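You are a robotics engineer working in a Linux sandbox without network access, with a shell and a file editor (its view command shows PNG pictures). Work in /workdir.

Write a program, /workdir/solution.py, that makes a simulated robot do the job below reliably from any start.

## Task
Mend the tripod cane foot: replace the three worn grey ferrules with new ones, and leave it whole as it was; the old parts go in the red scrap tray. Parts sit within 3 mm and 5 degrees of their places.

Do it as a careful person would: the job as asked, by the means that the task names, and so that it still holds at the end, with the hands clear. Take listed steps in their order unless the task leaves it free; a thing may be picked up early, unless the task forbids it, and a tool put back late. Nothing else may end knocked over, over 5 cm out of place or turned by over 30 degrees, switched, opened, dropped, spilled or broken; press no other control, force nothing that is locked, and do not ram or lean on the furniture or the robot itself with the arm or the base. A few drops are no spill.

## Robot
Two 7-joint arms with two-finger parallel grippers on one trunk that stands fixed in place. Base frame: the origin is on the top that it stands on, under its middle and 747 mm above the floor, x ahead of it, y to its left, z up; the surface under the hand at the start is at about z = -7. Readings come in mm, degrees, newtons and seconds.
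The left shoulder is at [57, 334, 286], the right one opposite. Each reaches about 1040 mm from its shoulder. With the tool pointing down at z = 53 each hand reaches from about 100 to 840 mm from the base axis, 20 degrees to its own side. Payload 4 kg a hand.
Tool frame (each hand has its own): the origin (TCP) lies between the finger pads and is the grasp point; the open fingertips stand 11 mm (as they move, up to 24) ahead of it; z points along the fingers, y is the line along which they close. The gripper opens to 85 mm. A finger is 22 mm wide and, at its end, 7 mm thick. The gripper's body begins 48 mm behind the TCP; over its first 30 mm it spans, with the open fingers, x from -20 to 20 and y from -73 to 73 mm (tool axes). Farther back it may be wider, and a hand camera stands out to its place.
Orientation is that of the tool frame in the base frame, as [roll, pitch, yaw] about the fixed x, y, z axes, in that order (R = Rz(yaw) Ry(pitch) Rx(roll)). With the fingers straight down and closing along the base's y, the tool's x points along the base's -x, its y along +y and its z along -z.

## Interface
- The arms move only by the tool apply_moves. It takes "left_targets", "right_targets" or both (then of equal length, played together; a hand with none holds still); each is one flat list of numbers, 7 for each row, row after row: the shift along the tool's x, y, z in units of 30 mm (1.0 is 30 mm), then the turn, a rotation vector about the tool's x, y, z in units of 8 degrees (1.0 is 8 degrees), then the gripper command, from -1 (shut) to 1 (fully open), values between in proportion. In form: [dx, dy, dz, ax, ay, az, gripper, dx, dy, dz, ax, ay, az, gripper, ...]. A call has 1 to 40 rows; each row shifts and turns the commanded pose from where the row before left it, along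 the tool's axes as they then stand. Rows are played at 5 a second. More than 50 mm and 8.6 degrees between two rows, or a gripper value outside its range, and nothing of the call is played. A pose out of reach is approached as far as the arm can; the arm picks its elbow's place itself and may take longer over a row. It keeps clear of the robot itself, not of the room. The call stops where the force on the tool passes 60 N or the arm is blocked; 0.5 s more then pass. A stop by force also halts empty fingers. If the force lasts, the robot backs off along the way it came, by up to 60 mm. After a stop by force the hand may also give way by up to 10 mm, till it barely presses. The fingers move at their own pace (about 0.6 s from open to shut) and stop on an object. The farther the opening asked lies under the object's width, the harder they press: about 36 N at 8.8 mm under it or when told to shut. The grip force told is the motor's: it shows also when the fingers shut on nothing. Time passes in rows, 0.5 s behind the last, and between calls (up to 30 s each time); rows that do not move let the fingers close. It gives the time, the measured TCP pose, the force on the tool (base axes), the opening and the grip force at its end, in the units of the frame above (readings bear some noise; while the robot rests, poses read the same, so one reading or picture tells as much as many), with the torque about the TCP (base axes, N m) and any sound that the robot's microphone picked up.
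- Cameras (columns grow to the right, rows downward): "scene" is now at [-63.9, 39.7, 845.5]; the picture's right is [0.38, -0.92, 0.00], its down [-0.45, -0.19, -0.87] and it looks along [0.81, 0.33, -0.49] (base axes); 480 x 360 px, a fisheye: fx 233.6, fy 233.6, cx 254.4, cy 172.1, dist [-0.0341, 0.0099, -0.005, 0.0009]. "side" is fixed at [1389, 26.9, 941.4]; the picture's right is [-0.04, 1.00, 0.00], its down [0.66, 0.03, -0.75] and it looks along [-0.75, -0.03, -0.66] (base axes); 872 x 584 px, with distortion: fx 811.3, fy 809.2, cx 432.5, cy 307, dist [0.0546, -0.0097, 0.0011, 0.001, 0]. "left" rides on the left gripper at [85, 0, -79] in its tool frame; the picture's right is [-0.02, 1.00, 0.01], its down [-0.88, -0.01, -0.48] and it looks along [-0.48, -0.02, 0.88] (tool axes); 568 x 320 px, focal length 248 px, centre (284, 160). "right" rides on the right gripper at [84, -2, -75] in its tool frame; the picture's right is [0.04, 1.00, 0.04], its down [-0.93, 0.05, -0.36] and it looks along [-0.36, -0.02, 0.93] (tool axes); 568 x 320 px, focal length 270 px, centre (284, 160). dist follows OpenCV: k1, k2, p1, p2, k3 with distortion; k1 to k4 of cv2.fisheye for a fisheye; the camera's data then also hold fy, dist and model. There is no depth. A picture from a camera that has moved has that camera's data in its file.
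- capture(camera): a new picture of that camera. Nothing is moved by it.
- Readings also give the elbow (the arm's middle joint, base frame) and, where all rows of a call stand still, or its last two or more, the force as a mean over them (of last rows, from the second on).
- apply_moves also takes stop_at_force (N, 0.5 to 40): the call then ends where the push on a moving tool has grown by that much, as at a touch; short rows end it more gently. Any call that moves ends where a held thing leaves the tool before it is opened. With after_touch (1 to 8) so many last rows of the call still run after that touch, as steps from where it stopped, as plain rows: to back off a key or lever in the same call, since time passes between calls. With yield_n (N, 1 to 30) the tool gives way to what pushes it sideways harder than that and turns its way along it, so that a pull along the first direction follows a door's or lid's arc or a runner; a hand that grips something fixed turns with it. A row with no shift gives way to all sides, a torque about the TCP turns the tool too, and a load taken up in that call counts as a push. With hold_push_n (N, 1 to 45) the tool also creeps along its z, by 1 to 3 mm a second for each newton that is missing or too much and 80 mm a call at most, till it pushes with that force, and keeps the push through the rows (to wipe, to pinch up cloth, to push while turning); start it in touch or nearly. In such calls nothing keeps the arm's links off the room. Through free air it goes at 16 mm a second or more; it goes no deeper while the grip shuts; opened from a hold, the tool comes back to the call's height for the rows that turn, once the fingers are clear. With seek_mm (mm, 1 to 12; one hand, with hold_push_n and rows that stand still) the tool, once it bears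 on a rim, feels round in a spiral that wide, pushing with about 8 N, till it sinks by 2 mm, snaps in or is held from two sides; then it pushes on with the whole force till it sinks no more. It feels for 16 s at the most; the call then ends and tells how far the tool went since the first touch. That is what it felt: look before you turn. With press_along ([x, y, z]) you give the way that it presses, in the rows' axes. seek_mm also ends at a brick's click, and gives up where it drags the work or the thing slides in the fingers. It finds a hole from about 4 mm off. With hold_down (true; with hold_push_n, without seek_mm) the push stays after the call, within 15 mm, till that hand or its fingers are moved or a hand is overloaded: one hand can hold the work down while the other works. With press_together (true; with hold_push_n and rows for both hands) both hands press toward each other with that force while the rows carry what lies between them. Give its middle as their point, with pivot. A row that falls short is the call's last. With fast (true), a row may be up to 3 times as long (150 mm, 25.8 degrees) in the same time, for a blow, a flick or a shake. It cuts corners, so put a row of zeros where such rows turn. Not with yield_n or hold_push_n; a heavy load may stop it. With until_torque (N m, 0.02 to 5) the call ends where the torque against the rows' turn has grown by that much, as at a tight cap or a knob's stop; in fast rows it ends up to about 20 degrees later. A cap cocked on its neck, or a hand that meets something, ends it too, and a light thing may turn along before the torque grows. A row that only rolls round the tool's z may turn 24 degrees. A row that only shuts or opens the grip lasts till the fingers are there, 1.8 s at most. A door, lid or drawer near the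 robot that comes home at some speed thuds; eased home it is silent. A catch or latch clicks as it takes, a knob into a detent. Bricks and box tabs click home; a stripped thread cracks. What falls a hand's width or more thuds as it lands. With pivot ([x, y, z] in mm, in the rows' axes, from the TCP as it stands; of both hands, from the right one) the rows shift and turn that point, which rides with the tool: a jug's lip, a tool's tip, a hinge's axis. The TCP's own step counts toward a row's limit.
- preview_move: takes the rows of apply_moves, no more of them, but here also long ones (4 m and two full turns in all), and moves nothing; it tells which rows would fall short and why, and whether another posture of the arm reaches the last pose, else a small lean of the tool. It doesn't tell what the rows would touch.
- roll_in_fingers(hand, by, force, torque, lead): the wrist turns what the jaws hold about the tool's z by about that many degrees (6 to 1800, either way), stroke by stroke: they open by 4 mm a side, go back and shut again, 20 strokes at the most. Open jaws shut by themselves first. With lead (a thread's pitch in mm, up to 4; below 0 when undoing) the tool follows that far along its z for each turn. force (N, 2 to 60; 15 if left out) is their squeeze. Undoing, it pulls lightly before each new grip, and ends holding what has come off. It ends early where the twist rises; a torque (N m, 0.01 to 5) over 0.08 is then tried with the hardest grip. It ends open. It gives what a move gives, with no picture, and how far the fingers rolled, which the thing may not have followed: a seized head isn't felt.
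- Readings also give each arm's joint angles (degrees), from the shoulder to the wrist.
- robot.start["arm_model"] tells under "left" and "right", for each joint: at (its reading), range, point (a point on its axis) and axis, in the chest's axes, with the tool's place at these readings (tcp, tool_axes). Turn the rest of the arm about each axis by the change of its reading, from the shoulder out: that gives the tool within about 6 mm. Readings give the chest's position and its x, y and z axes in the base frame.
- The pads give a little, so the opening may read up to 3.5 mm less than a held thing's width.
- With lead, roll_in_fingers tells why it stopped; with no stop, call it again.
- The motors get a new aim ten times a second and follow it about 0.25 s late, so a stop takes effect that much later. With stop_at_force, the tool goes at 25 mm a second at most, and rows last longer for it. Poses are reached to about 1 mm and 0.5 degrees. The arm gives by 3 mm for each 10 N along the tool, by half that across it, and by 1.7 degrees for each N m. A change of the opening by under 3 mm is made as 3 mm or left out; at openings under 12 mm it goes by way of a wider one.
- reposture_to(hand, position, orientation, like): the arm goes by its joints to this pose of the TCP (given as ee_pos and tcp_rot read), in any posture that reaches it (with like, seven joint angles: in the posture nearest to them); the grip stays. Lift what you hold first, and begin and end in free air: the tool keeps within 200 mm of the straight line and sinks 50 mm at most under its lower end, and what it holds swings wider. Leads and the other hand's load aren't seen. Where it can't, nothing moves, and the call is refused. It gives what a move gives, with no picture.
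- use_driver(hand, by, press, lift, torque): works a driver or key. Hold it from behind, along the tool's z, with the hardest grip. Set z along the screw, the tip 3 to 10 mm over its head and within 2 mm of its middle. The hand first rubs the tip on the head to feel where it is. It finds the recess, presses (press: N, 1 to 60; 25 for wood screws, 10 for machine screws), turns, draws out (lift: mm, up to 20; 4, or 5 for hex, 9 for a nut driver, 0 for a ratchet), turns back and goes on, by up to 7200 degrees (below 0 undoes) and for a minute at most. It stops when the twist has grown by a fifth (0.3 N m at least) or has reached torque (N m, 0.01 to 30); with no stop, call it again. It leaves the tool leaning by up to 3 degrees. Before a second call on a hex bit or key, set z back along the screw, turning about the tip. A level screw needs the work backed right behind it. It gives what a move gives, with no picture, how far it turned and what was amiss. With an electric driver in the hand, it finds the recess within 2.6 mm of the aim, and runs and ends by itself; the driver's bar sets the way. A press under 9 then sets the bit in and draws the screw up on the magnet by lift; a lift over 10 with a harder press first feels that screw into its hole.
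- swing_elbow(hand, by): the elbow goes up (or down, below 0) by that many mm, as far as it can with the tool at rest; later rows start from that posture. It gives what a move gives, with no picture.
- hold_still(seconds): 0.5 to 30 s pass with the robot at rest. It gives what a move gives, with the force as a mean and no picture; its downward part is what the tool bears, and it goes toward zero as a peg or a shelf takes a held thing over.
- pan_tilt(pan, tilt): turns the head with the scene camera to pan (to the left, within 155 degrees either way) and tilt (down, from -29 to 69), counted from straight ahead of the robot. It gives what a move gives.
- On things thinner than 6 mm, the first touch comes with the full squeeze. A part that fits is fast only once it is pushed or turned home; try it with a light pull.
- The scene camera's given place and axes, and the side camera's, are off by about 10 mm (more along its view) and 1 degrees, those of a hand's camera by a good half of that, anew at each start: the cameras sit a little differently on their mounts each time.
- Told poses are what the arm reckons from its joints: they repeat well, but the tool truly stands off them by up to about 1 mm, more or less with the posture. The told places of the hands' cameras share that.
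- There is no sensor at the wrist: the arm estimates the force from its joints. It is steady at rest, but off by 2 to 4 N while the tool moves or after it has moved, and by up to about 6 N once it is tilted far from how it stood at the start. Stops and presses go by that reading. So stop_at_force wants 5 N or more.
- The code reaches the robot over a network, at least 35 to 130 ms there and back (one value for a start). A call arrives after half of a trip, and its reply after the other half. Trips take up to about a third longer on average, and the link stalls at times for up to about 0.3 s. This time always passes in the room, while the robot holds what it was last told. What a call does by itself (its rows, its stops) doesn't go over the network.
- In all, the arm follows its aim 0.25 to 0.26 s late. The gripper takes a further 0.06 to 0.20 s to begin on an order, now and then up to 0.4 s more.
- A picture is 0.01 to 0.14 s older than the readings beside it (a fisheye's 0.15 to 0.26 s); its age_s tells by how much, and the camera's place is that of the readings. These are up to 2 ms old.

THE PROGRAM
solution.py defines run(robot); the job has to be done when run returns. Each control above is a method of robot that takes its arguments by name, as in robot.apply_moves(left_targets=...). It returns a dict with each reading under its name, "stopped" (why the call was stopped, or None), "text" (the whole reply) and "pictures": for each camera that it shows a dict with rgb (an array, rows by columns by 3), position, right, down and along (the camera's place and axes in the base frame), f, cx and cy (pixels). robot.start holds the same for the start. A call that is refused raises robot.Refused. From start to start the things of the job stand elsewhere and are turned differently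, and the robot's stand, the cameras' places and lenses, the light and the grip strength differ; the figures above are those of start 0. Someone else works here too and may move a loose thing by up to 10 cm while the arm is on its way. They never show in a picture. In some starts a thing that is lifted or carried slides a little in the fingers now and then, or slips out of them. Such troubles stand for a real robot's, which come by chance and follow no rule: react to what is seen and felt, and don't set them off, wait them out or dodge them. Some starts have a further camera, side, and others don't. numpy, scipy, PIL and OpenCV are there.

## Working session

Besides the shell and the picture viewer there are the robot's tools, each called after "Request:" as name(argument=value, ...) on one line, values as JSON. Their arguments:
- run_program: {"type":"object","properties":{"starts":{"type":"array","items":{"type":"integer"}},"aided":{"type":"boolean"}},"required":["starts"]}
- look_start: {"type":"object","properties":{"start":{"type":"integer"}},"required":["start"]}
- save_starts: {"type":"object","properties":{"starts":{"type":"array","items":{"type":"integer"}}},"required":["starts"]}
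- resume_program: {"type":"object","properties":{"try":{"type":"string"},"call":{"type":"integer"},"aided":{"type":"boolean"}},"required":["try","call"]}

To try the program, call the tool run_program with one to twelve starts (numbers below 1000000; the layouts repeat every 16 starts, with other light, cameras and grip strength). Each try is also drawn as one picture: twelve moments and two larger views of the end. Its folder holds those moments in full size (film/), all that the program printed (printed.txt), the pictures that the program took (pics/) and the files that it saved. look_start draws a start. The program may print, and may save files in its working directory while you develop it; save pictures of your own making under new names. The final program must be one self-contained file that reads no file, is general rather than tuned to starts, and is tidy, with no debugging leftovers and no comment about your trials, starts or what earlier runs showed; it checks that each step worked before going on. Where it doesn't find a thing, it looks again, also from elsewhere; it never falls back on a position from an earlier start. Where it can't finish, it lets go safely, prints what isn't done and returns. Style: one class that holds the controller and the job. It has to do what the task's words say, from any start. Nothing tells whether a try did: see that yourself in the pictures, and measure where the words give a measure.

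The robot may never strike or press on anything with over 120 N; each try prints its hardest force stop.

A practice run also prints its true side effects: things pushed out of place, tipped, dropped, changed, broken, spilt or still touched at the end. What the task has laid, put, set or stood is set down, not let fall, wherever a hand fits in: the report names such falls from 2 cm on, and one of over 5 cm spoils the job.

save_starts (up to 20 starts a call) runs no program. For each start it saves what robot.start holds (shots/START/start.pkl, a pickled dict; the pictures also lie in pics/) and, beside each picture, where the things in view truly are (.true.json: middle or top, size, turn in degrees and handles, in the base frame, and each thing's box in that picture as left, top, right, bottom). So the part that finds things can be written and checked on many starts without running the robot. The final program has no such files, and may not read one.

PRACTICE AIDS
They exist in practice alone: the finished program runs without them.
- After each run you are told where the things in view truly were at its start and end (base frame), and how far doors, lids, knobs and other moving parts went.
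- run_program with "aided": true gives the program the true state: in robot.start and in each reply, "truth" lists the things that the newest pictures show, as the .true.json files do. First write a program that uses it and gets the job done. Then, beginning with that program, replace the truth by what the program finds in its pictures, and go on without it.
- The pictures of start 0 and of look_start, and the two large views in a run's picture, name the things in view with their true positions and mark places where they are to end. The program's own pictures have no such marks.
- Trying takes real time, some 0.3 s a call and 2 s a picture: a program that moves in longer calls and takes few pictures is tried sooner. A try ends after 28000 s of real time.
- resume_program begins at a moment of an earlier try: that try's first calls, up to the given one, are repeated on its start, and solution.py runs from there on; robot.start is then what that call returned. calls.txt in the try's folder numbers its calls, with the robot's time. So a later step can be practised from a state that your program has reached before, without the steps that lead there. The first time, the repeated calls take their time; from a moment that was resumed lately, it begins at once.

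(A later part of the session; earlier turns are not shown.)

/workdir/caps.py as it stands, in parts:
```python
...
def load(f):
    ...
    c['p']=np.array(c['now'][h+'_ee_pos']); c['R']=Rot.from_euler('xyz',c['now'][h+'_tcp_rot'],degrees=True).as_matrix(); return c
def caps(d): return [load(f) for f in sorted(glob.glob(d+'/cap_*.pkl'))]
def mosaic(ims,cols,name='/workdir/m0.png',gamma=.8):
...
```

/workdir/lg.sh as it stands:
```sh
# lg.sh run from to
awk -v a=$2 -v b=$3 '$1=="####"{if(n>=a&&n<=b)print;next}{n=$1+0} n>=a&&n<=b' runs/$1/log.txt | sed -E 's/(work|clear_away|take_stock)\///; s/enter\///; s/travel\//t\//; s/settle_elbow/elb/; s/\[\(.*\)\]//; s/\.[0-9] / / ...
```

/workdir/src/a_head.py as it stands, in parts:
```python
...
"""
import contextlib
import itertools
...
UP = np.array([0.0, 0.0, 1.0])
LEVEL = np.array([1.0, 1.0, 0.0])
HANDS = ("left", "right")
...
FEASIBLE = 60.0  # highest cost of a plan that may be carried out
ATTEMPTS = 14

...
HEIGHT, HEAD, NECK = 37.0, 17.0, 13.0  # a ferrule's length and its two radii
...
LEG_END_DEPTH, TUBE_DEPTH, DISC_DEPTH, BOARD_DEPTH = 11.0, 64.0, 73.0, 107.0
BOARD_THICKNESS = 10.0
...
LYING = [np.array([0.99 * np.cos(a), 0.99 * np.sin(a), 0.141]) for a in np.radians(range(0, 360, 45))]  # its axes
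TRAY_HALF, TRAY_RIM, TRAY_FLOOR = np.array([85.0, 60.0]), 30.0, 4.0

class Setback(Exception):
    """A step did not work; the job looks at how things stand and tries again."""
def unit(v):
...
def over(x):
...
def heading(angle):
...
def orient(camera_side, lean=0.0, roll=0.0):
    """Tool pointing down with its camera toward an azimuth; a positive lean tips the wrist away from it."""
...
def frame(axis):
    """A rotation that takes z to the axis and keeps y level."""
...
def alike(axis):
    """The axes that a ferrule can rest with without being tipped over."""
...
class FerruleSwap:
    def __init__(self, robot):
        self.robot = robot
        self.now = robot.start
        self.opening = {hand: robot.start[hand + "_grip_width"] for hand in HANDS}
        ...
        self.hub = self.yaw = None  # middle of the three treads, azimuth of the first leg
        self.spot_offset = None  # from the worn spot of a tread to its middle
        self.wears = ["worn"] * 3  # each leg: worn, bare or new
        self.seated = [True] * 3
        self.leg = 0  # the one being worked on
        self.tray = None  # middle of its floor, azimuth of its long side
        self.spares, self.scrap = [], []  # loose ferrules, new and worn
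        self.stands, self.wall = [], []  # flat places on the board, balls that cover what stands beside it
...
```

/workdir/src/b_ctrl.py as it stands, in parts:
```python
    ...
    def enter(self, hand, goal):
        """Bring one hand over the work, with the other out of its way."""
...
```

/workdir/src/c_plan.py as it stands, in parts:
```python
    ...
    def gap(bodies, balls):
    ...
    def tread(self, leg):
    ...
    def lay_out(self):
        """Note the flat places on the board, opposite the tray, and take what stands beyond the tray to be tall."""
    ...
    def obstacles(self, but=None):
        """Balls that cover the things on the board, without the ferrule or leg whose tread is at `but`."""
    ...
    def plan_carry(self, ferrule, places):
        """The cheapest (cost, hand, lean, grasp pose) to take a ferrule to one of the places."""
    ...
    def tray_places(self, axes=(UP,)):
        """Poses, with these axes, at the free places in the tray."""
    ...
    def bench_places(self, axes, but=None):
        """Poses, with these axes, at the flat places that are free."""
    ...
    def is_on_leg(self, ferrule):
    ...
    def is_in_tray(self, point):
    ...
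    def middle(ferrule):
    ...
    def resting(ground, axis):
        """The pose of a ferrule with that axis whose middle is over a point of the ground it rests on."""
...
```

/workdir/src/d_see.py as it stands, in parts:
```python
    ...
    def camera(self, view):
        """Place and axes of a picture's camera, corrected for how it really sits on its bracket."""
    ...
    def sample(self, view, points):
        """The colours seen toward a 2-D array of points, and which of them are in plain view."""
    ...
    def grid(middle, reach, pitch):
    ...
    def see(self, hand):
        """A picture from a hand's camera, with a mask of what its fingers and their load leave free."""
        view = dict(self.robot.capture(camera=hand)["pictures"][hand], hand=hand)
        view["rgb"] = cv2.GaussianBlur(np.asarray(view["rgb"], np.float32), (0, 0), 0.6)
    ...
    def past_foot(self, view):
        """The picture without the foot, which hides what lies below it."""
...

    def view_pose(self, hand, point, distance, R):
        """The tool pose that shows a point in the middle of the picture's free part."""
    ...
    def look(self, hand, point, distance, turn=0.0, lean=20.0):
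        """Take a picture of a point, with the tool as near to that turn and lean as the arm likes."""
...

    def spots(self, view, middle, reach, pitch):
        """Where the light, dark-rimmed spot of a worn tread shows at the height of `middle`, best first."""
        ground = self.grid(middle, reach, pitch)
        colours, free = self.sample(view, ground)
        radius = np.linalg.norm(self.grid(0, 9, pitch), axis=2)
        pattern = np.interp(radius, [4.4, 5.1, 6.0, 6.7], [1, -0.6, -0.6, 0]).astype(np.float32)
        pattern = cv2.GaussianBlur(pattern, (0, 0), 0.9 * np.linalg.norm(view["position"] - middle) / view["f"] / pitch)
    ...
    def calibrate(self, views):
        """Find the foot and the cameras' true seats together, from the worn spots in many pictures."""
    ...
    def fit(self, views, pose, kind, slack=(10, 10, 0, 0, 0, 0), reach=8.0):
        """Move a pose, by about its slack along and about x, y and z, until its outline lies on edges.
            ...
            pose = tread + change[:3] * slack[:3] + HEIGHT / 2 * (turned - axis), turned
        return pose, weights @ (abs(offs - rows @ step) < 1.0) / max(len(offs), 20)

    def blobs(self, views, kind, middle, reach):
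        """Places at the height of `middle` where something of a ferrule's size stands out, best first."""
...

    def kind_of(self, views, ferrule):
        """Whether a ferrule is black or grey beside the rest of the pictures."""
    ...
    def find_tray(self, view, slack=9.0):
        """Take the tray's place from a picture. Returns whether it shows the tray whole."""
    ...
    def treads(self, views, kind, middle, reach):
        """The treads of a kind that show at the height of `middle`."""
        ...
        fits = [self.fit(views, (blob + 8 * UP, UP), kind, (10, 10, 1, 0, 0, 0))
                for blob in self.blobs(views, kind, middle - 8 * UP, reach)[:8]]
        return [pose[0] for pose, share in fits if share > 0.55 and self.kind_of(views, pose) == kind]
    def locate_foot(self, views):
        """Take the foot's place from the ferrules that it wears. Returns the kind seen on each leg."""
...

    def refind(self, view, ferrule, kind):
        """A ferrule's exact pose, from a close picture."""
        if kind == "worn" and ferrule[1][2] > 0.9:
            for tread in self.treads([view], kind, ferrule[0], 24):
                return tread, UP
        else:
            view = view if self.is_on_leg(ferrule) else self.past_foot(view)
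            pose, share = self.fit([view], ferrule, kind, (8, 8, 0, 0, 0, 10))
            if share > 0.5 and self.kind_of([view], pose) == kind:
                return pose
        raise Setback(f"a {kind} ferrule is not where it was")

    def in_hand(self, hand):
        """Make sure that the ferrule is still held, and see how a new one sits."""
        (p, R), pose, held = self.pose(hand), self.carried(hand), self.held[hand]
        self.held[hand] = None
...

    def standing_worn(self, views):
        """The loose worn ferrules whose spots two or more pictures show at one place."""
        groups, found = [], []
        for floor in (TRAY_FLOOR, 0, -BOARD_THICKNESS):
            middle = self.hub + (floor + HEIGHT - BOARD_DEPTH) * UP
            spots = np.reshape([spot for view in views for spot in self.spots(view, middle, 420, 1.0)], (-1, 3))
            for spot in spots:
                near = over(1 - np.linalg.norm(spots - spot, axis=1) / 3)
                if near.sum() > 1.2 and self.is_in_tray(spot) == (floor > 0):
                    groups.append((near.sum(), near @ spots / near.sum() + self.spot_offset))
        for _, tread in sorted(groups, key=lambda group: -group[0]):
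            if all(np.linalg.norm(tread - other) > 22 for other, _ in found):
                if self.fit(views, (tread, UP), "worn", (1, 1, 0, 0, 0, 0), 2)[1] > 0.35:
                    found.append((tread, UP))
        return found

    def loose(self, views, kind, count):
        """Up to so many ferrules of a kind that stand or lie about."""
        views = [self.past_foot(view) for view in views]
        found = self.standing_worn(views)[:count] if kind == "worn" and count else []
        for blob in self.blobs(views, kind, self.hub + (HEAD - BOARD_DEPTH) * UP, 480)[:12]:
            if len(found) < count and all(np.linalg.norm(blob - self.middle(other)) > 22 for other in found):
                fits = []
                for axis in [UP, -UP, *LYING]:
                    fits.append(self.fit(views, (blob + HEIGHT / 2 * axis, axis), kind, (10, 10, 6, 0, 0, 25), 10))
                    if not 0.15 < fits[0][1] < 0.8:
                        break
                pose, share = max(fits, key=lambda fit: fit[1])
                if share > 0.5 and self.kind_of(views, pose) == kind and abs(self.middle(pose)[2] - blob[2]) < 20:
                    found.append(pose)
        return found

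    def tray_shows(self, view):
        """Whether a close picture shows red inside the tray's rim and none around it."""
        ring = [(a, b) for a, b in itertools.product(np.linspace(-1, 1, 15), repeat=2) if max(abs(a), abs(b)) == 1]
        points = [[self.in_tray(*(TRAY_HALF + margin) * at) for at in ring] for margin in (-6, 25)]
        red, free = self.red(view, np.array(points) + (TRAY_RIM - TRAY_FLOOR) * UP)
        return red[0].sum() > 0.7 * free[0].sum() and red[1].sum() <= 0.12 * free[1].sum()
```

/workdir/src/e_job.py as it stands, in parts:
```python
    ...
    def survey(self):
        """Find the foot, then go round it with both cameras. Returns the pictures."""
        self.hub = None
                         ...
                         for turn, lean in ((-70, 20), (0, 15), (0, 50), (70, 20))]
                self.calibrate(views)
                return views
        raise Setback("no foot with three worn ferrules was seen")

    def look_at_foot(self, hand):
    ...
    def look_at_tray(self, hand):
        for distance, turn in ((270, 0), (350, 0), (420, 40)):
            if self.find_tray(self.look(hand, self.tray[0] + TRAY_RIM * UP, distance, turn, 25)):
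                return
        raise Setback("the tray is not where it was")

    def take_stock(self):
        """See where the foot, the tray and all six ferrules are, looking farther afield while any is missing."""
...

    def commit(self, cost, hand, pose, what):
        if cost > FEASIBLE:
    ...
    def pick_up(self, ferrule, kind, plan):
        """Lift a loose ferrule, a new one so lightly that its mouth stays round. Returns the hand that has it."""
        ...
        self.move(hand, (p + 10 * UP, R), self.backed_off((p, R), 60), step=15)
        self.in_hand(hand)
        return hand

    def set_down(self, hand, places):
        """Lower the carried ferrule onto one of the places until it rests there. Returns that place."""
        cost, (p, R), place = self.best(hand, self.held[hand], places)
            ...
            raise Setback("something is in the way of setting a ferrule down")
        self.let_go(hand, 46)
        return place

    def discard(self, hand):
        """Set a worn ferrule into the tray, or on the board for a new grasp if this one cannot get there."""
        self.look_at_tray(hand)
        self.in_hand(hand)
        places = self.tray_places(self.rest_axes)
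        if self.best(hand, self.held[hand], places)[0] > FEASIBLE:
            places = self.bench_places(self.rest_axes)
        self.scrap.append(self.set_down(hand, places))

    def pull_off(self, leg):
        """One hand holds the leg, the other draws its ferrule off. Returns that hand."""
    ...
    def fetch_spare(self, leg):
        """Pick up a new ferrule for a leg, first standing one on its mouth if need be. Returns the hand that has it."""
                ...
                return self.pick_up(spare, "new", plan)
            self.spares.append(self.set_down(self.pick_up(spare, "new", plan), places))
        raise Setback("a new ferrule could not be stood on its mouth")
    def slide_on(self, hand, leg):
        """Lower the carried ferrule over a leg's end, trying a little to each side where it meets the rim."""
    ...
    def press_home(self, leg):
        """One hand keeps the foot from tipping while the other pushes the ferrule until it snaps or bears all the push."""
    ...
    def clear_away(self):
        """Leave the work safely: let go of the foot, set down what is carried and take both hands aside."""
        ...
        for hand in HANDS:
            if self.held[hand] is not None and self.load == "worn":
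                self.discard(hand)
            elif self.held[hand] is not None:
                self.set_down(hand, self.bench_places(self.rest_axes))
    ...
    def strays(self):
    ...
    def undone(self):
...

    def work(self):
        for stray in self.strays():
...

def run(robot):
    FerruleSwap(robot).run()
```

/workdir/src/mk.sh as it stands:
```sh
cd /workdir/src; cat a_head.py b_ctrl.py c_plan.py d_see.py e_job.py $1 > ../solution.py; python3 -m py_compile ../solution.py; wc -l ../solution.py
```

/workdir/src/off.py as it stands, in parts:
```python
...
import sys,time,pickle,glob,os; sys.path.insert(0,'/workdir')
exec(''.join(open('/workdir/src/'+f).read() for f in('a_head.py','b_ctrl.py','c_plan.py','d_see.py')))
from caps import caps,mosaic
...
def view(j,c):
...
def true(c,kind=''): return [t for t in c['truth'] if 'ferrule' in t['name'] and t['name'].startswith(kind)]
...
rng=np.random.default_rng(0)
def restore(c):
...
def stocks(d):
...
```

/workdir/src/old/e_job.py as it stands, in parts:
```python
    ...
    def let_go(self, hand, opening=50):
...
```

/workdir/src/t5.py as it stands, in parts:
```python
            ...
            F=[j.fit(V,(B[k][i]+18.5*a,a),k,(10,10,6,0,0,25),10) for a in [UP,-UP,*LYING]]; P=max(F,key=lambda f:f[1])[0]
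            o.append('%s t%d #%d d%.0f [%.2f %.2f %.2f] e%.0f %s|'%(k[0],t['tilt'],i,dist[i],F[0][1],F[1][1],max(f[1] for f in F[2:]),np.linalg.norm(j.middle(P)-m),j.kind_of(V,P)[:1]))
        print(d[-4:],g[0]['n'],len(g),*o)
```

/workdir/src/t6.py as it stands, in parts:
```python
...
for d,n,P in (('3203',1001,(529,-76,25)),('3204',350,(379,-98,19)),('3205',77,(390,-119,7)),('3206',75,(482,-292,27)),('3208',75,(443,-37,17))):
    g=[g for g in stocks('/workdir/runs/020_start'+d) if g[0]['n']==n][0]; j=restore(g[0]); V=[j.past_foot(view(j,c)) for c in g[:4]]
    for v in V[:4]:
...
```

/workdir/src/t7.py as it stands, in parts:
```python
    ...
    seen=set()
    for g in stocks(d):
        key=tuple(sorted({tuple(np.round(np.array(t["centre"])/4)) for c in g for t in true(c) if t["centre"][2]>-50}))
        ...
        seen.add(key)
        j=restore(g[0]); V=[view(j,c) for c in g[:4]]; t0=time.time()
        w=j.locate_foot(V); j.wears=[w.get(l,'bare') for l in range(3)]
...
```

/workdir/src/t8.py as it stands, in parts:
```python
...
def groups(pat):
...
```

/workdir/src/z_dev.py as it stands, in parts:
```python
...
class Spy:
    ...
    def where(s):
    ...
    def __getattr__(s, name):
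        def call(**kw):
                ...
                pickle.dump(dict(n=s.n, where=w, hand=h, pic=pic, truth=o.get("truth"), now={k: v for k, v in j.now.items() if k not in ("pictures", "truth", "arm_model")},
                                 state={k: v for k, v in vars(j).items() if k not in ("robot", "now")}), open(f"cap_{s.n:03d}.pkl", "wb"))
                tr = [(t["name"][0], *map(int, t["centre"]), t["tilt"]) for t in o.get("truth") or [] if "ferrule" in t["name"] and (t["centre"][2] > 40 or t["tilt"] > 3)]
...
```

View /workdir/m0.png

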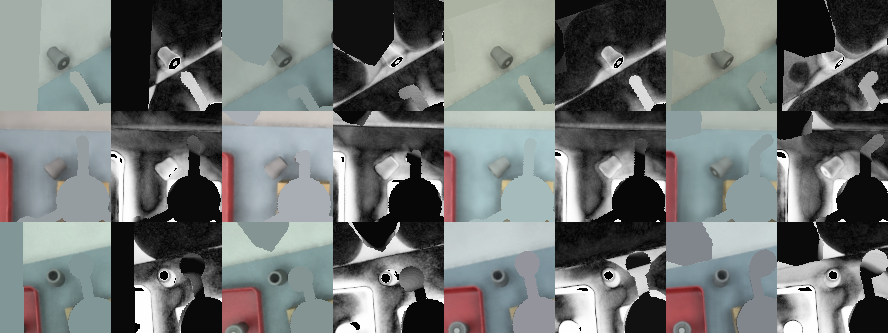

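```bash
cd /workdir/src; python3 - <<'EOF'
s=open('d_see.py').read()
s=s.replace('''    def view_pose(self, hand, point, distance, R):''','''    def changes(self, view):
        """The picture redrawn dark where it differs from the first one that was taken from its place."""
        place, axes = self.camera(view)
        row, column = np.indices(view["free"].shape)
        rays = np.dstack([column - view["cx"], row - view["cy"], np.full(row.shape, view["f"])]) @ axes.T
        before, free = self.sample(view["before"], place + 330 * unit(rays))
        change = np.log((view["rgb"] + 10) / (before + 10))
        free &= view["free"] > 0
        change -= np.median(change[free], axis=0)
        odd = 2 * abs(change.mean(axis=2)) + 12 * cv2.GaussianBlur(change, (0, 0), 0.8).std(axis=2)
        return dict(view, rgb=np.dstack([200 * np.exp(-np.tanh(odd) * 1.5)] * 3), free=free.astype(np.uint8))

    def view_pose(self, hand, point, distance, R):''')
open('d_see.py','w').write(s)
EOF
cat > t9.py <<'EOF'
from off import *
ims=[]
for d,a,b in (('3204',101,350),('3203',178,1001)):
    G={g[0]['n']:g for g in stocks('/workdir/runs/020_start'+d)}; print({k:len(v) for k,v in G.items()})
    if d=='3203': b=[k for k in G if 355<k<420][0]
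    j=restore(G[b][0]); A=[view(j,c) for c in G[a][:4]]; V=[j.past_foot(dict(view(j,c),before=x)) for c,x in zip(G[b][:4],A)]
    C=[j.changes(v) for v in V]
    ims+=[(c['rgb']*np.where(c['free'][...,None],1,[.5,.5,1])).astype('u1') for c in C[1:3]]
    B=j.blobs(C,'new',j.hub+(HEAD-BOARD_DEPTH)*UP,480); print([(t['name'][0],t['centre'],t['tilt']) for t in true(G[b][1]) if t['centre'][2]<60])
    for x in B[:7]:
        F=[j.fit(C,(x+18.5*a,a),'new',(10,10,6,0,0,25),10) for a in [UP,-UP,*LYING]]; P,sh=max(F,key=lambda f:f[1]); print(x.round(),j.middle(P).round(),P[1],'%.2f %.2f %.2f'%(F[0][1],F[1][1],max(f[1] for f in F[2:])),j.kind_of(V,P))
mosaic(ims,2)
EOF
python3 t9.py
```

```text
{101: 4, 135: 4, 244: 4, 350: 4, 376: 4, 406: 4, 431: 4, 457: 12, 522: 18, 621: 4, 646: 4}
[('n', [526.0, 167.0, 16.0], 82), ('w', [530.0, -197.0, 23.0], 0), ('w', [379.0, -98.0, 19.0], 180), ('w', [484.0, -173.0, 23.0], 0)]
[382. 169.  18.] [385. 159.  25.] [0. 0. 1.] 0.76 0.41 0.40 worn
[586. 161.  18.] [580. 154.  22.] [0. 0. 1.] 0.69 0.42 0.42 worn
[378. -97.  18.] [379. -97.  22.] [ 0.  0. -1.] 0.38 0.55 0.37 new
[ 530. -201.   18.] [ 534. -204.   14.] [-0.99  0.08  0.14] 0.32 0.22 0.34 worn
[514. 107.  18.] [509. 101.  21.] [ 0.  0. -1.] 0.21 0.26 0.21 worn
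{1001: 3, 1014: 2, 178: 4, 211: 4, 260: 4, 360: 135}
[('n', [734.0, 123.0, -725.0], 82), ('w', [636.0, -145.0, 31.0], 0), ('w', [529.0, -76.0, 25.0], 82), ('w', [588.0, -152.0, 31.0], 0)]
[410. 123.  26.] [414. 123.  28.] [-0.99  0.01  0.14] 0.24 0.25 0.64 worn
[686. 143.  26.] [683. 140.  30.] [0. 0. 1.] 0.68 0.45 0.40 worn
[524. -57.  26.] [529. -61.  27.] [-0.73  0.67  0.14] 0.20 0.17 0.29 worn
[588. 141.  26.] [592. 135.  25.] [0. 0. 1.] 0.22 0.22 0.20 worn
```

View /workdir/m0.png

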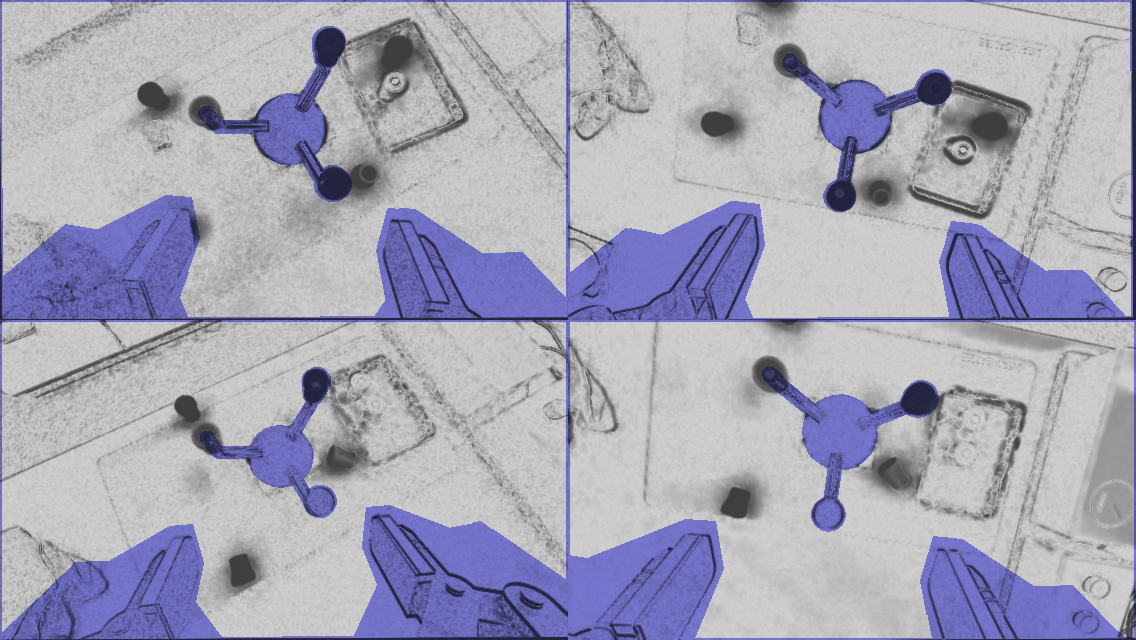

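```bash
cd /workdir/src; python3 - <<'EOF'
def sub(s,a,b):
    assert s.count(a)==1,(s.count(a),a); return s.replace(a,b)
def between(s,a,b,new): return s[:s.index(a)]+new+s[s.index(b):]
s=open('d_see.py').read()
s=sub(s,'["pictures"][hand], hand=hand)','["pictures"][hand], hand=hand, pose=self.pose(hand))')
s=sub(s,'''    def spots(self, view, middle, reach, pitch):
        """Where the light, dark-rimmed spot of a worn tread shows at the height of `middle`, best first."""''','''    def look_again(self, view):
        self.enter(view["hand"], view["pose"])
        return dict(self.see(view["hand"]), before=view)

    def spots(self, view, middle, reach, pitch, rings=WORN_SPOT):
        """Where a round pattern shows at the height of `middle`, best first."""''')
s=sub(s,'''        radius = np.linalg.norm(self.grid(0, 9, pitch), axis=2)
        pattern = np.interp(radius, [4.4, 5.1, 6.0, 6.7], [1, -0.6, -0.6, 0]).astype(np.float32)''','''        pattern = np.interp(np.linalg.norm(self.grid(0, rings[0][-1], pitch), axis=2), *rings).astype(np.float32)''')
s=between(s,"    def blobs(","    def kind_of(",'''    def blobs(self, views, middle, reach):
        """Places at the height of `middle` where something dark of a ferrule's size shows, best first."""
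        ground = self.grid(middle, reach + 40, 2.0)
        total, count = np.zeros((2, *ground.shape[:2]))
        core = cv2.getStructuringElement(cv2.MORPH_ELLIPSE, (9, 9))
        for view in views:
            colours, free = self.sample(view, ground)
            if free.any():
                shade = np.where(free, colours.mean(axis=2), np.median(colours[free]))
                darker = np.log((cv2.medianBlur(shade.astype(np.uint8), 45) + 10.0) / (shade + 10))
                total += free * cv2.erode(np.where(free, np.tanh(over(darker)), 1), core)
                count += free
        score = cv2.GaussianBlur(total / np.maximum(count, 1 + (len(views) > 1)), (0, 0), 2)
        score *= np.linalg.norm(ground - middle, axis=2) <= reach
        peaks = (score == ndimage.maximum_filter(score, 13)) & (score > 0.2)
        return list(ground[peaks][np.argsort(-score[peaks])][:10])

''')
s=sub(s,"self.blobs(views, kind, middle - 8 * UP, reach)[:8]","self.blobs(views, middle - 8 * UP, reach)")
s=sub(s,"        return pose, weights @ (abs(offs - rows @ step) < 1.0) / max(len(offs), 20)","        return pose, weights @ (abs(offs - rows @ step) < 1.0) / max(len(offs), 20 if len(views) == 1 else 110)")
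s=between(s,"    def standing_worn(","    def tray_shows(",'''    def standing_worn(self, views):
        """The loose worn ferrules whose treads or mouths two or more pictures show at one place."""
        choices, found = [], []
        for floor, (rings, axis) in itertools.product((TRAY_FLOOR, 0, -BOARD_THICKNESS), ((WORN_SPOT, UP), (MOUTH, -UP))):
            middle = self.hub + (floor + HEIGHT - BOARD_DEPTH) * UP
            spots = np.reshape([spot for view in views for spot in self.spots(view, middle, 400, 1.0, rings)], (-1, 3))
            for spot in spots:
                near = over(1 - np.linalg.norm(spots - spot, axis=1) / 3)
                if near.sum() > 1.2 and self.is_in_tray(spot) == (floor > 0):
                    top = near @ spots / near.sum() + self.spot_offset * (rings is WORN_SPOT)
                    choices.append((near.sum(), self.resting(top - HEIGHT * UP, axis)))
        for _, pose in sorted(choices, key=lambda choice: -choice[0]):
            if self.apart(self.middle(pose), found) and self.fit(views, pose, "worn", (1, 1, 0, 0, 0, 0), 2)[1] > 0.3:
                found.append(pose)
        return found

    def apart(self, point, ferrules):
        return all(np.linalg.norm(point - self.middle(ferrule)) > 22 for ferrule in ferrules)

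    def loose(self, views, kind, count):
        """Up to so many ferrules of a kind that stand or lie about. Grey ones on their sides show up as changes."""
        views = [self.past_foot(view) for view in views]
        middle = self.hub + (HEAD - BOARD_DEPTH) * UP
        if kind == "new":
            found, seeds, axes, least = [], views, [UP, -UP, *LYING], 0.5
        else:
            found, axes, least = self.standing_worn(views) if count else [], LYING, 0.35
            seeds = [self.changes(view) for view in views if "before" in view]
        fits = []
        for blob in self.blobs(seeds, middle, 480):
            if len(found) + sum(share > 0.7 for _, share in fits) < count and self.apart(blob, found):
                tries = [self.fit(views, (blob + HEIGHT / 2 * axis, axis), kind, (10, 10, 6, 0, 0, 25), 10) for axis in axes]
                pose, share = max(tries, key=lambda fit: fit[1])
                if share > least and self.kind_of(views, pose) == kind and abs(self.middle(pose)[2] - blob[2]) < 20:
                    fits.append((pose, share))
        for pose, _ in sorted(fits, key=lambda fit: -fit[1]):
            if self.apart(self.middle(pose), found):
                found.append(pose)
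        return found[:count]

''')
s=between(s,"    def refind(","    def in_hand(",'''    def refind(self, view, ferrule, kind):
        """A ferrule's exact pose, from a close picture."""
        view = view if self.is_on_leg(ferrule) else self.past_foot(view)
        if kind == "worn" and ferrule[1][2] > 0.9:
            poses = [(tread, UP) for tread in self.treads([view], kind, ferrule[0], 24)]
        elif kind == "worn" and ferrule[1][2] < -0.9:
            poses = [(mouth - HEIGHT * UP, -UP) for mouth in self.spots(view, ferrule[0] + HEIGHT * UP, 26, 0.5, MOUTH)]
        else:
            pose, share = self.fit([view], ferrule, kind, (8, 8, 0, 0, 0, 10), 8 if kind == "new" else 4)
            poses = [pose] if share > (0.5 if kind == "new" else 0.25) and self.kind_of([view], pose) == kind else []
        if not poses:
            raise Setback(f"a {kind} ferrule is not where it was")
        return poses[0]

''')
open('d_see.py','w').write(s)

s=open('a_head.py').read()
s=sub(s,"TRAY_HALF, TRAY_RIM",'''WORN_SPOT = (4.4, 5.1, 6.0, 6.7, 9.0), (1, -0.6, -0.6, 0, 0)  # radii and shades in the middle of a worn tread
MOUTH = (7.5, 9.0, 12.0), (-1, 1, 1)  # the same for the open end of a grey ferrule
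TRAY_HALF, TRAY_RIM''')
s=sub(s,"ATTEMPTS = 14","ATTEMPTS = 6  # at each part of the job")
s=sub(s,"        self.spot_offset = None","        self.first_views = []  # pictures of the work as it was found\n        self.spot_offset = None")
open('a_head.py','w').write(s)

s=open('e_job.py').read()
s=sub(s,'''then go round it with both cameras. Returns the pictures."""''','''then go round it with both cameras."""''')
s=sub(s,'''                self.calibrate(views)
                return views
''','''                self.calibrate(views)
                self.first_views = views
                return
''')
s=between(s,"    def take_stock(","    def commit(",'''    def look_around(self):
        """Take pictures of the work, a few at a time and from ever farther afield."""
        self.opening = dict.fromkeys(HANDS, 85)
        if self.first_views:
            for numbers in ((1, 2, 5, 6), (4, 7, 0, 3)):
                yield [self.look_again(self.first_views[n]) for n in numbers]
        else:
            self.survey()
            yield self.first_views
        for hand, x, y in (("left", 0, 190), ("right", 0, -190), ("left", -200, 40), ("right", 200, -40), ("left", 0, 370)):
            yield [self.look(hand, self.hub + [x, y, -BOARD_DEPTH], 370, turn, lean) for turn, lean in ((-40, 15), (40, 40))]

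    def take_stock(self):
        """See where the foot, the tray and all six ferrules are, looking on while any is missing."""
        views, worn_by = [], {}
        for more in self.look_around():
            views += more
            worn_by = self.locate_foot(views)
            if not any(self.find_tray(view, slack) for slack in (5, 10, 25) for view in views):
                worn_by = {}
            if worn_by:
                self.wears = [worn_by.get(leg, "bare") for leg in range(3)]
                self.spares, self.scrap = (self.loose(views, kind, 3 - self.wears.count(kind)) for kind in ("new", "worn"))
                if len(worn_by) + len(self.spares + self.scrap) == 6:
                    break
        if not worn_by:
            raise Setback("the cane foot or the tray was not found")
        if not self.stands:
            self.lay_out()

''')
s=sub(s,'''            if self.find_tray(self.look(hand, self.tray[0] + TRAY_RIM * UP, distance, turn, 25)):
                return
''','''            view = self.look(hand, self.tray[0] + TRAY_RIM * UP, distance, turn, 25)
            if self.find_tray(view):
                self.scrap += [(tread, UP) for tread in self.treads([view], "worn", self.tray[0] + HEIGHT * UP, 100)]
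                return
''')
s=sub(s,'''        self.look_at_tray(hand)
        self.in_hand(hand)
        places = self.tray_places''','''        self.in_hand(hand)
        places = self.tray_places''')
s=sub(s,'''self.load == "worn":
                self.discard(hand)''','''self.load == "worn":
                self.look_at_tray(hand)
                self.discard(hand)''')
s=sub(s,'''            self.spares.append(self.set_down(self.pick_up(spare, "new", plan), places))''','''            self.set_down(self.pick_up(spare, "new", plan), places)''')
s=sub(s,"        self.scrap.append(self.set_down(hand, places))","        self.set_down(hand, places)")
s=sub(s,'''        self.let_go(hand, 46)
        return place
''','''        (self.spares if self.load == "new" else self.scrap).append(place)
        self.let_go(hand, 46)
''')
s=sub(s," until it rests there. Returns that place."," until it rests there.")
s=between(s,"    def work(self):","def run(robot):",'''    def mend(self, leg):
        if self.wears[leg] == "worn":
            self.discard(self.pull_off(leg))
        if self.wears[leg] == "bare":
            self.seated[leg] = False
            self.slide_on(self.fetch_spare(leg), leg)
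        if not self.seated[leg]:
            self.press_home(leg)

    def tidy(self):
        for stray in self.strays():
            self.discard(self.pick_up(stray, "worn", self.plan_carry(stray, self.tray_places(alike(stray[1])))))

    def open_parts(self):
        """What is left to do, with what has often failed last."""
        legs = [leg for leg in range(3) if self.wears[leg] != "new" or not self.seated[leg]]
        parts = ["tidy"] * bool(self.strays()) + sorted(legs, key=lambda leg: self.wears[leg] == "worn")
        return sorted((part for part in parts if self.setbacks[part] < ATTEMPTS), key=lambda part: self.setbacks[part] // 2)

    def run(self):
        while self.setbacks["look"] < ATTEMPTS:
            try:
                self.part = "look"
                self.clear_away()
                self.take_stock()
                if not self.open_parts():
                    break
                for part in self.open_parts():
                    self.part = part
                    self.tidy() if part == "tidy" else self.mend(part)
                self.setbacks["look"] += 1
            except (Setback, self.robot.Refused) as why:
                print("Setback:", why)
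                self.setbacks[self.part] += 1
                self.failed, self.aimed = self.failed + self.aimed, []
        for _ in range(3):
            with contextlib.suppress(Setback, self.robot.Refused):
                self.clear_away()
                break
        print("Not done: " + "; ".join(self.undone()) if self.undone() else "Done: new ferrules fitted, worn ones in the tray.")


''')
open('e_job.py','w').write(s)
s=open('a_head.py').read()
s=sub(s,"        self.leg = 0  # the one being worked on\n","        self.leg = 0  # the one being worked on\n        self.setbacks = collections.Counter()  # for each part of the job\n")
s=sub(s,"import contextlib","import collections\nimport contextlib")
open('a_head.py','w').write(s)
s=open('e_job.py').read()
s=sub(s,"    def mend(self, leg):\n","    def mend(self, leg):\n        self.leg = leg\n")
s=sub(s,'''            try:
                self.part = "look"
''','''            part = "look"
            try:
''')
s=sub(s,'''                    self.part = part
                    self.tidy() if part == "tidy" else self.mend(part)
''','''                    if part == "tidy":
                        self.tidy()
                    else:
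                        self.mend(part)
''')
s=sub(s,"self.setbacks[self.part]","self.setbacks[part]")
open('e_job.py','w').write(s)
EOF
sed -i "s/sorted(glob.glob(d+'\/cap_\*.pkl'))/sorted(glob.glob(d+'\/cap_*.pkl'),key=lambda f:(len(f),f))/" ../caps.py
sed -i 's/if k not in ("robot", "now")/if k not in ("robot", "now", "first_views")/' z_dev.py
sed -i 's/j=restore(g\[0\]); V=\[view(j,c) for c in g\[:4\]\]; t0/j=restore(g[0]); V=[dict(view(j,c),before=view(j,b)) for c,b in zip(g[:4],SS[0])]; t0/; s/    for g in stocks(d):/    SS=stocks(d)\n    for g in SS:/' t7.py
(python3 t7.py 018 > /tmp/a0 & python3 t7.py 020 > /tmp/a2; wait); cat /tmp/a0 /tmp/a2; cd ..; sh lg.sh 020_start3212 244 280 150 | grep -v "look/\|park"
```

```text
3201 336:... 2s
3202 205:. n:t69 e2 w:t0 e4. 447: n:t80 e3... 2s
3203 308:.. w:t0 e3 2s
3204 170:.... 339:... 2s
3205 280:.... 361:... 2s
3206 91:.... 352:... 2s
3208 304: MISS(w t0) MISS(w t0) MISS(w t0) 2s
3209 316:... 2s
3210 345:... 2s
3211 347:... 2s
3212 329:... 2s
3214 308:... 2s
3201 83:... MISS(w t82) 186:.. w:t80 e9 MISS(w t82) 227:.. w:t80 e1 MISS(w t82) 264: n:t82 e1. w:t80 e1 MISS(w t82) 2s
3203 178:. n:t80 e2.. 211: n:t80 e2.. 260: n:t0 e4.. 360:. w:t82 e12. 3s
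3204 101:. n:t82 e1.. 135:. n:t82 e1.. 244:. n:t82 e0.. 350: n:t82 e1. w:t180 e0. 2s
3205 77:... MISS(w t82) 2s
3206 75:... w:t180 e2 2s
3208 75: n:t0 e6.. MISS(w t82) 280: n:t0 e4. n:t82 e4 MISS(w t82) 615:. n:t82 e4 MISS(w t82) 3s
3210 77:... MISS(w t82) 119:.. MISS(w t82) 219:... MISS(w t82) 255:... MISS(w t82) 434:.. MISS(w t82) 2s
3212 94:.. n:t82 e3. 201:. n:t82 e2 w:t82 e1. 240: n:t82 e3 w:t82 e2. 281:. w:t82 e3. 394: w:t82 e11.. 3s
258 t431 fetch_spare/pick_up/aim_at/t/move l p 478 316 202 r 173 23 -0 F 0 -0 -1 w 50 0 q -34 59 -75 76 36 99 -38 de 12  
259 t432 fetch_spare/pick_up/aim_at/t/move l p 483 291 173 r -180 42 10 F -1 0 -1 w 50 0 q -22 68 -64 59 31 113 -43 de 16  
260 fetch_spare/pick_up/aim_at/see left 
261 t435 fetch_spare/pick_up/aim_at/move l p 449 286 74 r -180 42 10 F 1 0 -0 w 50 0  
262 fetch_spare/pick_up/aim_at/see left 
263 t435 fetch_spare/pick_up/reach_round/move l p 444 286 62 r -180 42 10 F 1 -0 1 w 50 0  
264 t438 fetch_spare/pick_up/reach_round/feel l p 435 284 32 r 180 42 10 F 0 -3 1 w 50 0  
265 t439 fetch_spare/pick_up/reach_round/move l p 434 284 31 r 180 42 10 F 1 -2 1 w 50 0  
266 t440 fetch_spare/pick_up/grip l p 434 284 31 r 180 42 10 F 1 -2 1 w 31 7  
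267 t442 fetch_spare/pick_up/move l p 455 287 88 r 180 42 10 F 0 -0 -2 w 31 6  
268 fetch_spare/pick_up/in_hand/see left 
269 t444 fetch_spare/set_down/t/move l p 523 287 174 r 155 19 -21 F -1 -1 -2 w 31 6 q -32 68 -77 66 37 100 -16 de -13  
270 t446 fetch_spare/set_down/t/move l p 574 280 173 r 158 -24 -50 F -0 -2 -2 w 31 6 q -46 76 -94 81 49 79 19 de -79  
271 t448 fetch_spare/set_down/t/elb l p 574 280 173 r 158 -24 -50 F 1 -0 -2 w 31 6 q -46 65 -77 81 33 70 31 de -5  
272 t450 fetch_spare/set_down/t/move l p 609 246 96 r -179 -41 -77 F 1 -3 -1 w 31 6 q -49 77 -78 91 46 47 52 de -34  
273 t451 fetch_spare/set_down/move l p 616 229 75 r -179 -42 -76 F 1 -1 -0 w 31 6  
274 t454 fetch_spare/set_down/feel l p 615 228 46 r -179 -42 -76 F 1 -2 0 w 31 6 row 14 (left hand): touch 
275 t456 fetch_spare/set_down/let_go/grip l p 615 228 46 r -179 -42 -76 F 1 -2 -0 w 45 0  
276 t457 fetch_spare/set_down/let_go/move l p 611 242 83 r -179 -42 -76 F 2 -1 -2 w 45 0  
#### Setback: no hand can get at a loose new ferrule
```

```bash
cd /workdir/src; cat > t9.py <<'EOF'
from off import *
g=stocks('/workdir/runs/018_start3208')[0]; j=restore(g[0]); V=[j.past_foot(view(j,c)) for c in g[:4]]
print(j.hub,j.mount_error,j.spot_offset,[t['centre'] for t in true(g[1])])
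for v in V: print(np.array(j.spots(v,j.hub+(4+37-107)*UP,400,1.)).round(1).tolist())
g=stocks('/workdir/runs/020_start3208')[0]; j=restore(g[0]); print(j.hub,j.mount_error,j.spot_offset,[t['centre'] for t in true(g[1])],j.spares)
EOF
python3 t9.py
```

```text
[513.56  19.14 108.53] {'left': array([-3.12, -2.41, -7.27,  0.45,  0.57, -0.25]), 'right': array([-1.42, -0.46, -6.94, -0.17,  0.43,  0.13])} [0.43 1.25 0.  ] [[561.0, -63.0, 90.0], [561.0, 101.0, 90.0], [419.0, 19.0, 90.0], [546.0, -201.0, 24.0], [452.0, -172.0, 24.0], [499.0, -201.0, 24.0]]
[[455.8, -172.9, 42.5], [775.3, 29.1, 42.5], [784.0, -75.8, 42.5], [747.3, -32.0, 42.5], [800.7, 145.9, 42.5], [301.7, 115.2, 42.5], [263.9, 82.2, 42.5], [729.9, 187.9, 42.5], [714.6, 256.9, 42.5], [810.9, -116.0, 42.5], [718.7, 134.9, 42.5], [722.6, -16.7, 42.5], [855.4, 81.1, 42.5], [861.4, 272.4, 42.5], [839.1, -154.0, 42.5]]
[[547.5, -204.1, 42.5], [500.3, -204.2, 42.5], [454.8, -175.8, 42.5], [679.5, -57.4, 42.5], [695.1, 153.2, 42.5], [704.7, -95.3, 42.5], [732.2, -132.0, 42.5], [703.6, 355.1, 42.5], [719.9, -57.8, 42.5], [417.5, 144.5, 42.5], [752.0, 271.9, 42.5]]
[[498.8, -201.2, 42.5], [453.4, -173.1, 42.5], [545.7, -201.1, 42.5], [253.8, 360.4, 42.5], [546.9, 168.1, 42.5]]
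[[759.7, -70.9, 42.5], [783.8, 40.0, 42.5], [733.1, -129.4, 42.5], [836.3, -21.5, 42.5], [702.1, 145.9, 42.5], [716.3, 80.4, 42.5], [767.9, -171.2, 42.5], [727.3, 169.0, 42.5], [210.5, 10.9, 42.5]]
[512.94  18.43 108.4 ] {'left': array([-3.01, -2.59, -7.14,  0.42,  0.55, -0.24]), 'right': array([-1.45, -0.55, -6.65, -0.17,  0.45,  0.12])} [0.45 1.12 0.  ] [[683.0, 157.0, 10.0], [636.0, 93.0, 20.0], [466.0, 167.0, 20.0], [559.0, -65.0, 90.0], [562.0, 99.0, 90.0], [443.0, -37.0, 17.0]] [(array([466.32, 168.23,  36.91]), array([0., 0., 1.])), (array([637.49,  93.67,  37.51]), array([0., 0., 1.])), (array([684.86, 158.35,  27.4 ]), array([0., 0., 1.]))]
```

```bash
cd /workdir/src; cat > t10.py <<'EOF'
from t8 import *
def agree(j,V,P,k): return np.sort([j.fit([v],P,k,(1.5,1.5,1.5,0,0,0),3)[1] for v in V])[::-1]
G=list(groups('020')); rng=np.random.default_rng(1)
for d,g,T in G[int(sys.argv[1])::2]:
    j=restore(g[0]); V=[view(j,c) for c in g[:4]]; w=j.locate_foot(V); j.wears=[w.get(l,'bare') for l in range(3)]; V=[j.past_foot(v) for v in V]; o=[]
    for k in('new','worn'):
        def ev(b,axes):
            P,sh=max([j.fit(V,(b+18.5*a,a),k,(10,10,6,0,0,25),10) for a in axes],key=lambda f:f[1]); return P,sh
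        for m,t in T.items():
            if t['name'].startswith(k) and 5<t['tilt']<120:
                r=[]
                for a in (0,120,240):
                    P,sh=ev(np.array(m)+11*heading(a),LYING); e1=np.linalg.norm(j.middle(P)-m)
                    if k=='worn': P,sh=max([(P,sh),ev(j.middle(P),LYING)],key=lambda f:f[1])
                    r.append('%.0f>%.0f'%(e1,np.linalg.norm(j.middle(P)-m)))
                o.append('%s %s %.2f %s|'%(k[0],' '.join(r),sh,agree(j,V,P,k)[:3]))
        B=j.blobs(V,j.hub+(HEAD-BOARD_DEPTH)*UP,480) if k=='new' else [j.hub+(HEAD-BOARD_DEPTH)*UP+rng.uniform(-250,250,3)*LEVEL for _ in range(6)]
        fl=[]
        for b in B:
            if min(np.linalg.norm((b-m)[:2]) for m in T)>50:
                P,sh=ev(b,LYING+[UP,-UP]*(k=='new')); a=agree(j,V,P,k)[:3]; fl.append((a[1],sh,a))
        if fl: f=max(fl,key=lambda f:f[0]); o.append('F%s %.2f %s'%(k[0],f[1],f[2]))
    print(d[-4:],g[0]['n'],*o,flush=True)
EOF
(python3 t10.py 0 > /tmp/a0 &  python3 t10.py 1 > /tmp/a2; wait); sort /tmp/a0 /tmp/a2 | sed 's/0\././g'
```

```text
3201 186 Fn .37 [.56 .46 .36] w 2>1 6>1 9>9 .47 [.62 .59 .41]| w 9>2 8>2 3>3 .78 [.92 .77 .75]| Fw .25 [.35 .33 .27]
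3201 264 n 1>1 1>1 1>1 .93 [.95 .93 .9 ]| Fn .37 [.6  .42 .25] w 5>1 7>1 9>9 .49 [.64 .49 .46]| w 3>2 7>9 2>2 .84 [.92 .77 .73]| Fw .24 [.36 .27 .25]
3201 83 Fn .41 [.56 .42 .4 ] w 3>1 8>8 1>1 .81 [.86 .79 .75]| Fw .30 [.74 .37 .36]
3203 178 n 1>1 2>2 2>2 .93 [1.   .98 .97]| Fn .23 [.51 .5  .  ] Fw .31 [.48 .29 .28]
3203 360 Fn .25 [.63 .55 .  ] w 4>3 5>3 8>8 .47 [.59 .5  .46]| Fw .29 [.33 .32 .27]
3204 101 n 1>1 1>1 1>1 .95 [1.   .96 .94]| Fn .31 [.59 .42 .  ] Fw .16 [.25 .25 .01]
3204 350 n 1>1 1>1 1>1 .95 [1.   .98 .94]| Fn .32 [.58 .35 .  ] Fw .19 [.25 .25 .23]
3205 77 Fn .28 [.46 .35 .  ] w 5>2 2>2 9>5 .54 [.61 .6  .56]| Fw .24 [.45 .41 .  ]
3206 75 Fn .23 [.3  .26 .  ] Fw .24 [.35 .27 .23]
3208 280 n 4>4 4>4 4>4 .70 [.98 .85 .85]| Fn .19 [.3  .29 .  ] w 3>3 4>3 4>3 .49 [.66 .52 .5 ]| Fw .16 [.23 .17 .16]
3208 75 Fn .25 [.49 .28 .  ] w 4>4 7>1 4>4 .46 [.75 .51 .51]| Fw .27 [.45 .4  .4 ]
3210 77 Fn .32 [.4  .36 .34] w 3>1 6>1 1>1 .77 [.95 .77 .62]| Fw .30 [.39 .37 .34]
3212 201 n 2>2 2>2 2>2 .85 [1.   1.   .96]| Fn .35 [.52 .4  .13] w 2>1 10>10 6>1 .76 [.85 .75 .71]| Fw .09 [.21 .15 .14]
3212 281 Fn .36 [.5  .4  .23] w 2>1 3>1 6>1 .76 [.83 .79 .64]| Fw .33 [.35 .31 .31]
3212 94 n 3>3 3>3 3>3 .86 [.98 .98 .79]| Fn .38 [.67 .42 .28] Fw .11 [.25 .17 .07]
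```

```bash
cd /workdir/src; cat > ed.py <<'EOF'
class F:
    def __init__(s,n): s.n=n; s.t=open(n).read()
    def __enter__(s): return s
    def __exit__(s,*e):
        if e[0] is None: open(s.n,'w').write(s.t)
    def sub(s,a,b):
        assert s.t.count(a)==1,(s.t.count(a),a); s.t=s.t.replace(a,b)
    def between(s,a,b,new): s.t=s.t[:s.t.index(a)]+new+s.t[s.t.index(b):]
EOF
python3 - <<'EOF'
from ed import F
with F('d_see.py') as f:
    f.sub("axis=1) / 3)\n                if near.sum() > 1.2","axis=1) / 7)\n                if near.sum() > 1.3")
    f.between("    def loose(","    def tray_shows(",'''    def loose(self, views, kind, count):
        """Up to so many ferrules of a kind that stand or lie about. Grey ones on their sides show up as changes."""
        if not count:
            return []
        views = [self.past_foot(view) for view in views]
        if kind == "new":
            found, dark, least = [], views, 0.5
            guesses = [(0, axis) for axis in (UP, -UP, *LYING)]
        else:
            found, dark, least = self.standing_worn(views), [self.changes(view) for view in views if "before" in view], 0.38
            guesses = list(itertools.product([0, *9 * heading(range(0, 360, 60))], LYING))
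        fits = []
        for blob in self.blobs(dark, self.hub + (HEAD - BOARD_DEPTH) * UP, 480):
            if len(found) + sum(share > 0.7 for _, share in fits) < count and self.apart(blob, found):
                pose, share = max((self.fit(views, (blob + aside + HEIGHT / 2 * axis, axis), kind, (10, 10, 6, 0, 0, 25), 10)
                                   for aside, axis in guesses), key=lambda fit: fit[1])
                if share > least and self.kind_of(views, pose) == kind and abs(self.middle(pose)[2] - blob[2]) < 20:
                    fits.append((pose, share))
        for pose, _ in sorted(fits, key=lambda fit: -fit[1]):
            if self.apart(self.middle(pose), found):
                found.append(pose)
        return found[:count]

''')
EOF
python3 t7.py 018_start3208 020_start3203 020_start3212
cat > t11.py <<'EOF'
from off import *
# how often can a fallen ferrule be taken?
rng=np.random.default_rng(int(sys.argv[1])); R=[]
for d in sorted(glob.glob('/workdir/runs/018*'))[int(sys.argv[1])::2]:
    f=sorted(glob.glob(d+'/cap_*'))[11]; j=restore(pickle.load(open(f,'rb'))); j.wears=['bare','worn','new']; sp=j.spares[:2]
    n=0
    while n<14:
        g=j.hub-107*UP+rng.normal(0,90,3)*LEVEL; ax=[frame(UP)@orient(rng.uniform(0,360))@LYING[0]*[1,1,-1],UP,-UP][rng.choice(3,p=[.7,.1,.2])]
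        P=j.resting(g,ax); j.spares=sp
        B=np.array([[(*P[0]-9*ax,16),(*P[0]-27*ax,12)]])
        if j.gap(B,j.obstacles())[0]<-2 or np.linalg.norm((g-j.hub)[:2])<60 or j.is_in_tray(g): continue
        n+=1; j.spares=sp+[P]
        if ax[2]>.9: c=[j.plan_carry(P,[(j.tread(0),UP)])[0]]
        else: c=[j.plan_carry(P,j.bench_places(a,P[0]))[0] for a in ([UP],LYING)]
        up=min(j.gap(B+[0,0,z,0],j.obstacles(P[0]))[0] for z in (10,25,45,70))
        R.append((min(c),up,np.linalg.norm((g-j.hub)[:2]),ax[2],c[0]))
R=np.array(R); print(len(R),'infeasible',(R[:,0]>60).sum(),'covered',((R[:,0]<=60)&(R[:,1]<-3)).sum(),'lying no direct flip',((R[:,0]<=60)&(abs(R[:,3])<.5)&(R[:,4]>60)).sum()); print(R[(R[:,0]>60)|(R[:,1]<-3)][:,:4].round(1).tolist())
EOF
(python3 t11.py 0 > /tmp/a0 &  python3 t11.py 1 > /tmp/a2; wait); cat /tmp/a0 /tmp/a2
```

```text
3208 304:... 2s
3203 178:. n:t80 e2.. 211: n:t80 e2.. 260: n:t0 e4.. 360:. MISS(w t82). 5s
3212 94:.. n:t82 e3. 201:. n:t82 e2 w:t82 e1. 240: n:t82 e3 w:t82 e2. 281:. w:t82 e1. 394: w:t82 e1.. 6s
84 infeasible 9 covered 9 lying no direct flip 20
[[7.0, -4.7, 121.8, -1.0], [163.8, -0.5, 82.1, 0.1], [10.5, -16.8, 92.8, 0.1], [129.7, -3.8, 123.3, 0.1], [88.1, 1.9, 89.2, 0.1], [74.5, -13.5, 97.5, 0.1], [126.3, -17.4, 75.4, 0.1], [32.5, -16.1, 88.3, -1.0], [11.0, -5.4, 90.3, 0.1], [82.2, 1.7, 86.8, 0.1], [146.9, -8.7, 78.5, 0.1], [29.9, -24.1, 91.8, 0.1], [114.1, 0.0, 90.2, 0.1], [15.9, -13.3, 114.7, 0.1], [11.5, -7.9, 116.8, 0.1], [21.5, -13.5, 91.0, 0.1], [0.3, -7.2, 113.2, 1.0], [124.3, -17.6, 91.4, 0.1]]
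84 infeasible 15 covered 5 lying no direct flip 16
[[162.7, -18.3, 80.2, 0.1], [160.5, -8.3, 83.4, 0.1], [116.1, 8.7, 85.2, 0.1], [1.0, -4.1, 112.6, 0.1], [32.5, -12.8, 83.8, -1.0], [25.6, -18.2, 89.4, 0.1], [100.6, -20.3, 93.7, 0.1], [88.4, 0.7, 88.7, 0.1], [79.0, 0.9, 112.2, 0.1], [103.8, -22.1, 102.8, 0.1], [103.9, 11.6, 91.4, -1.0], [96.5, -13.1, 101.3, 0.1], [7.3, -17.5, 101.2, -1.0], [9.9, -22.5, 106.7, 0.1], [77.6, -0.7, 85.5, 0.1], [83.3, -1.2, 112.5, 0.1], [128.6, 4.5, 82.8, -1.0], [177.1, -2.3, 133.7, 0.1], [87.8, -11.1, 112.3, 0.1], [125.8, 5.3, 90.0, -1.0]]
```

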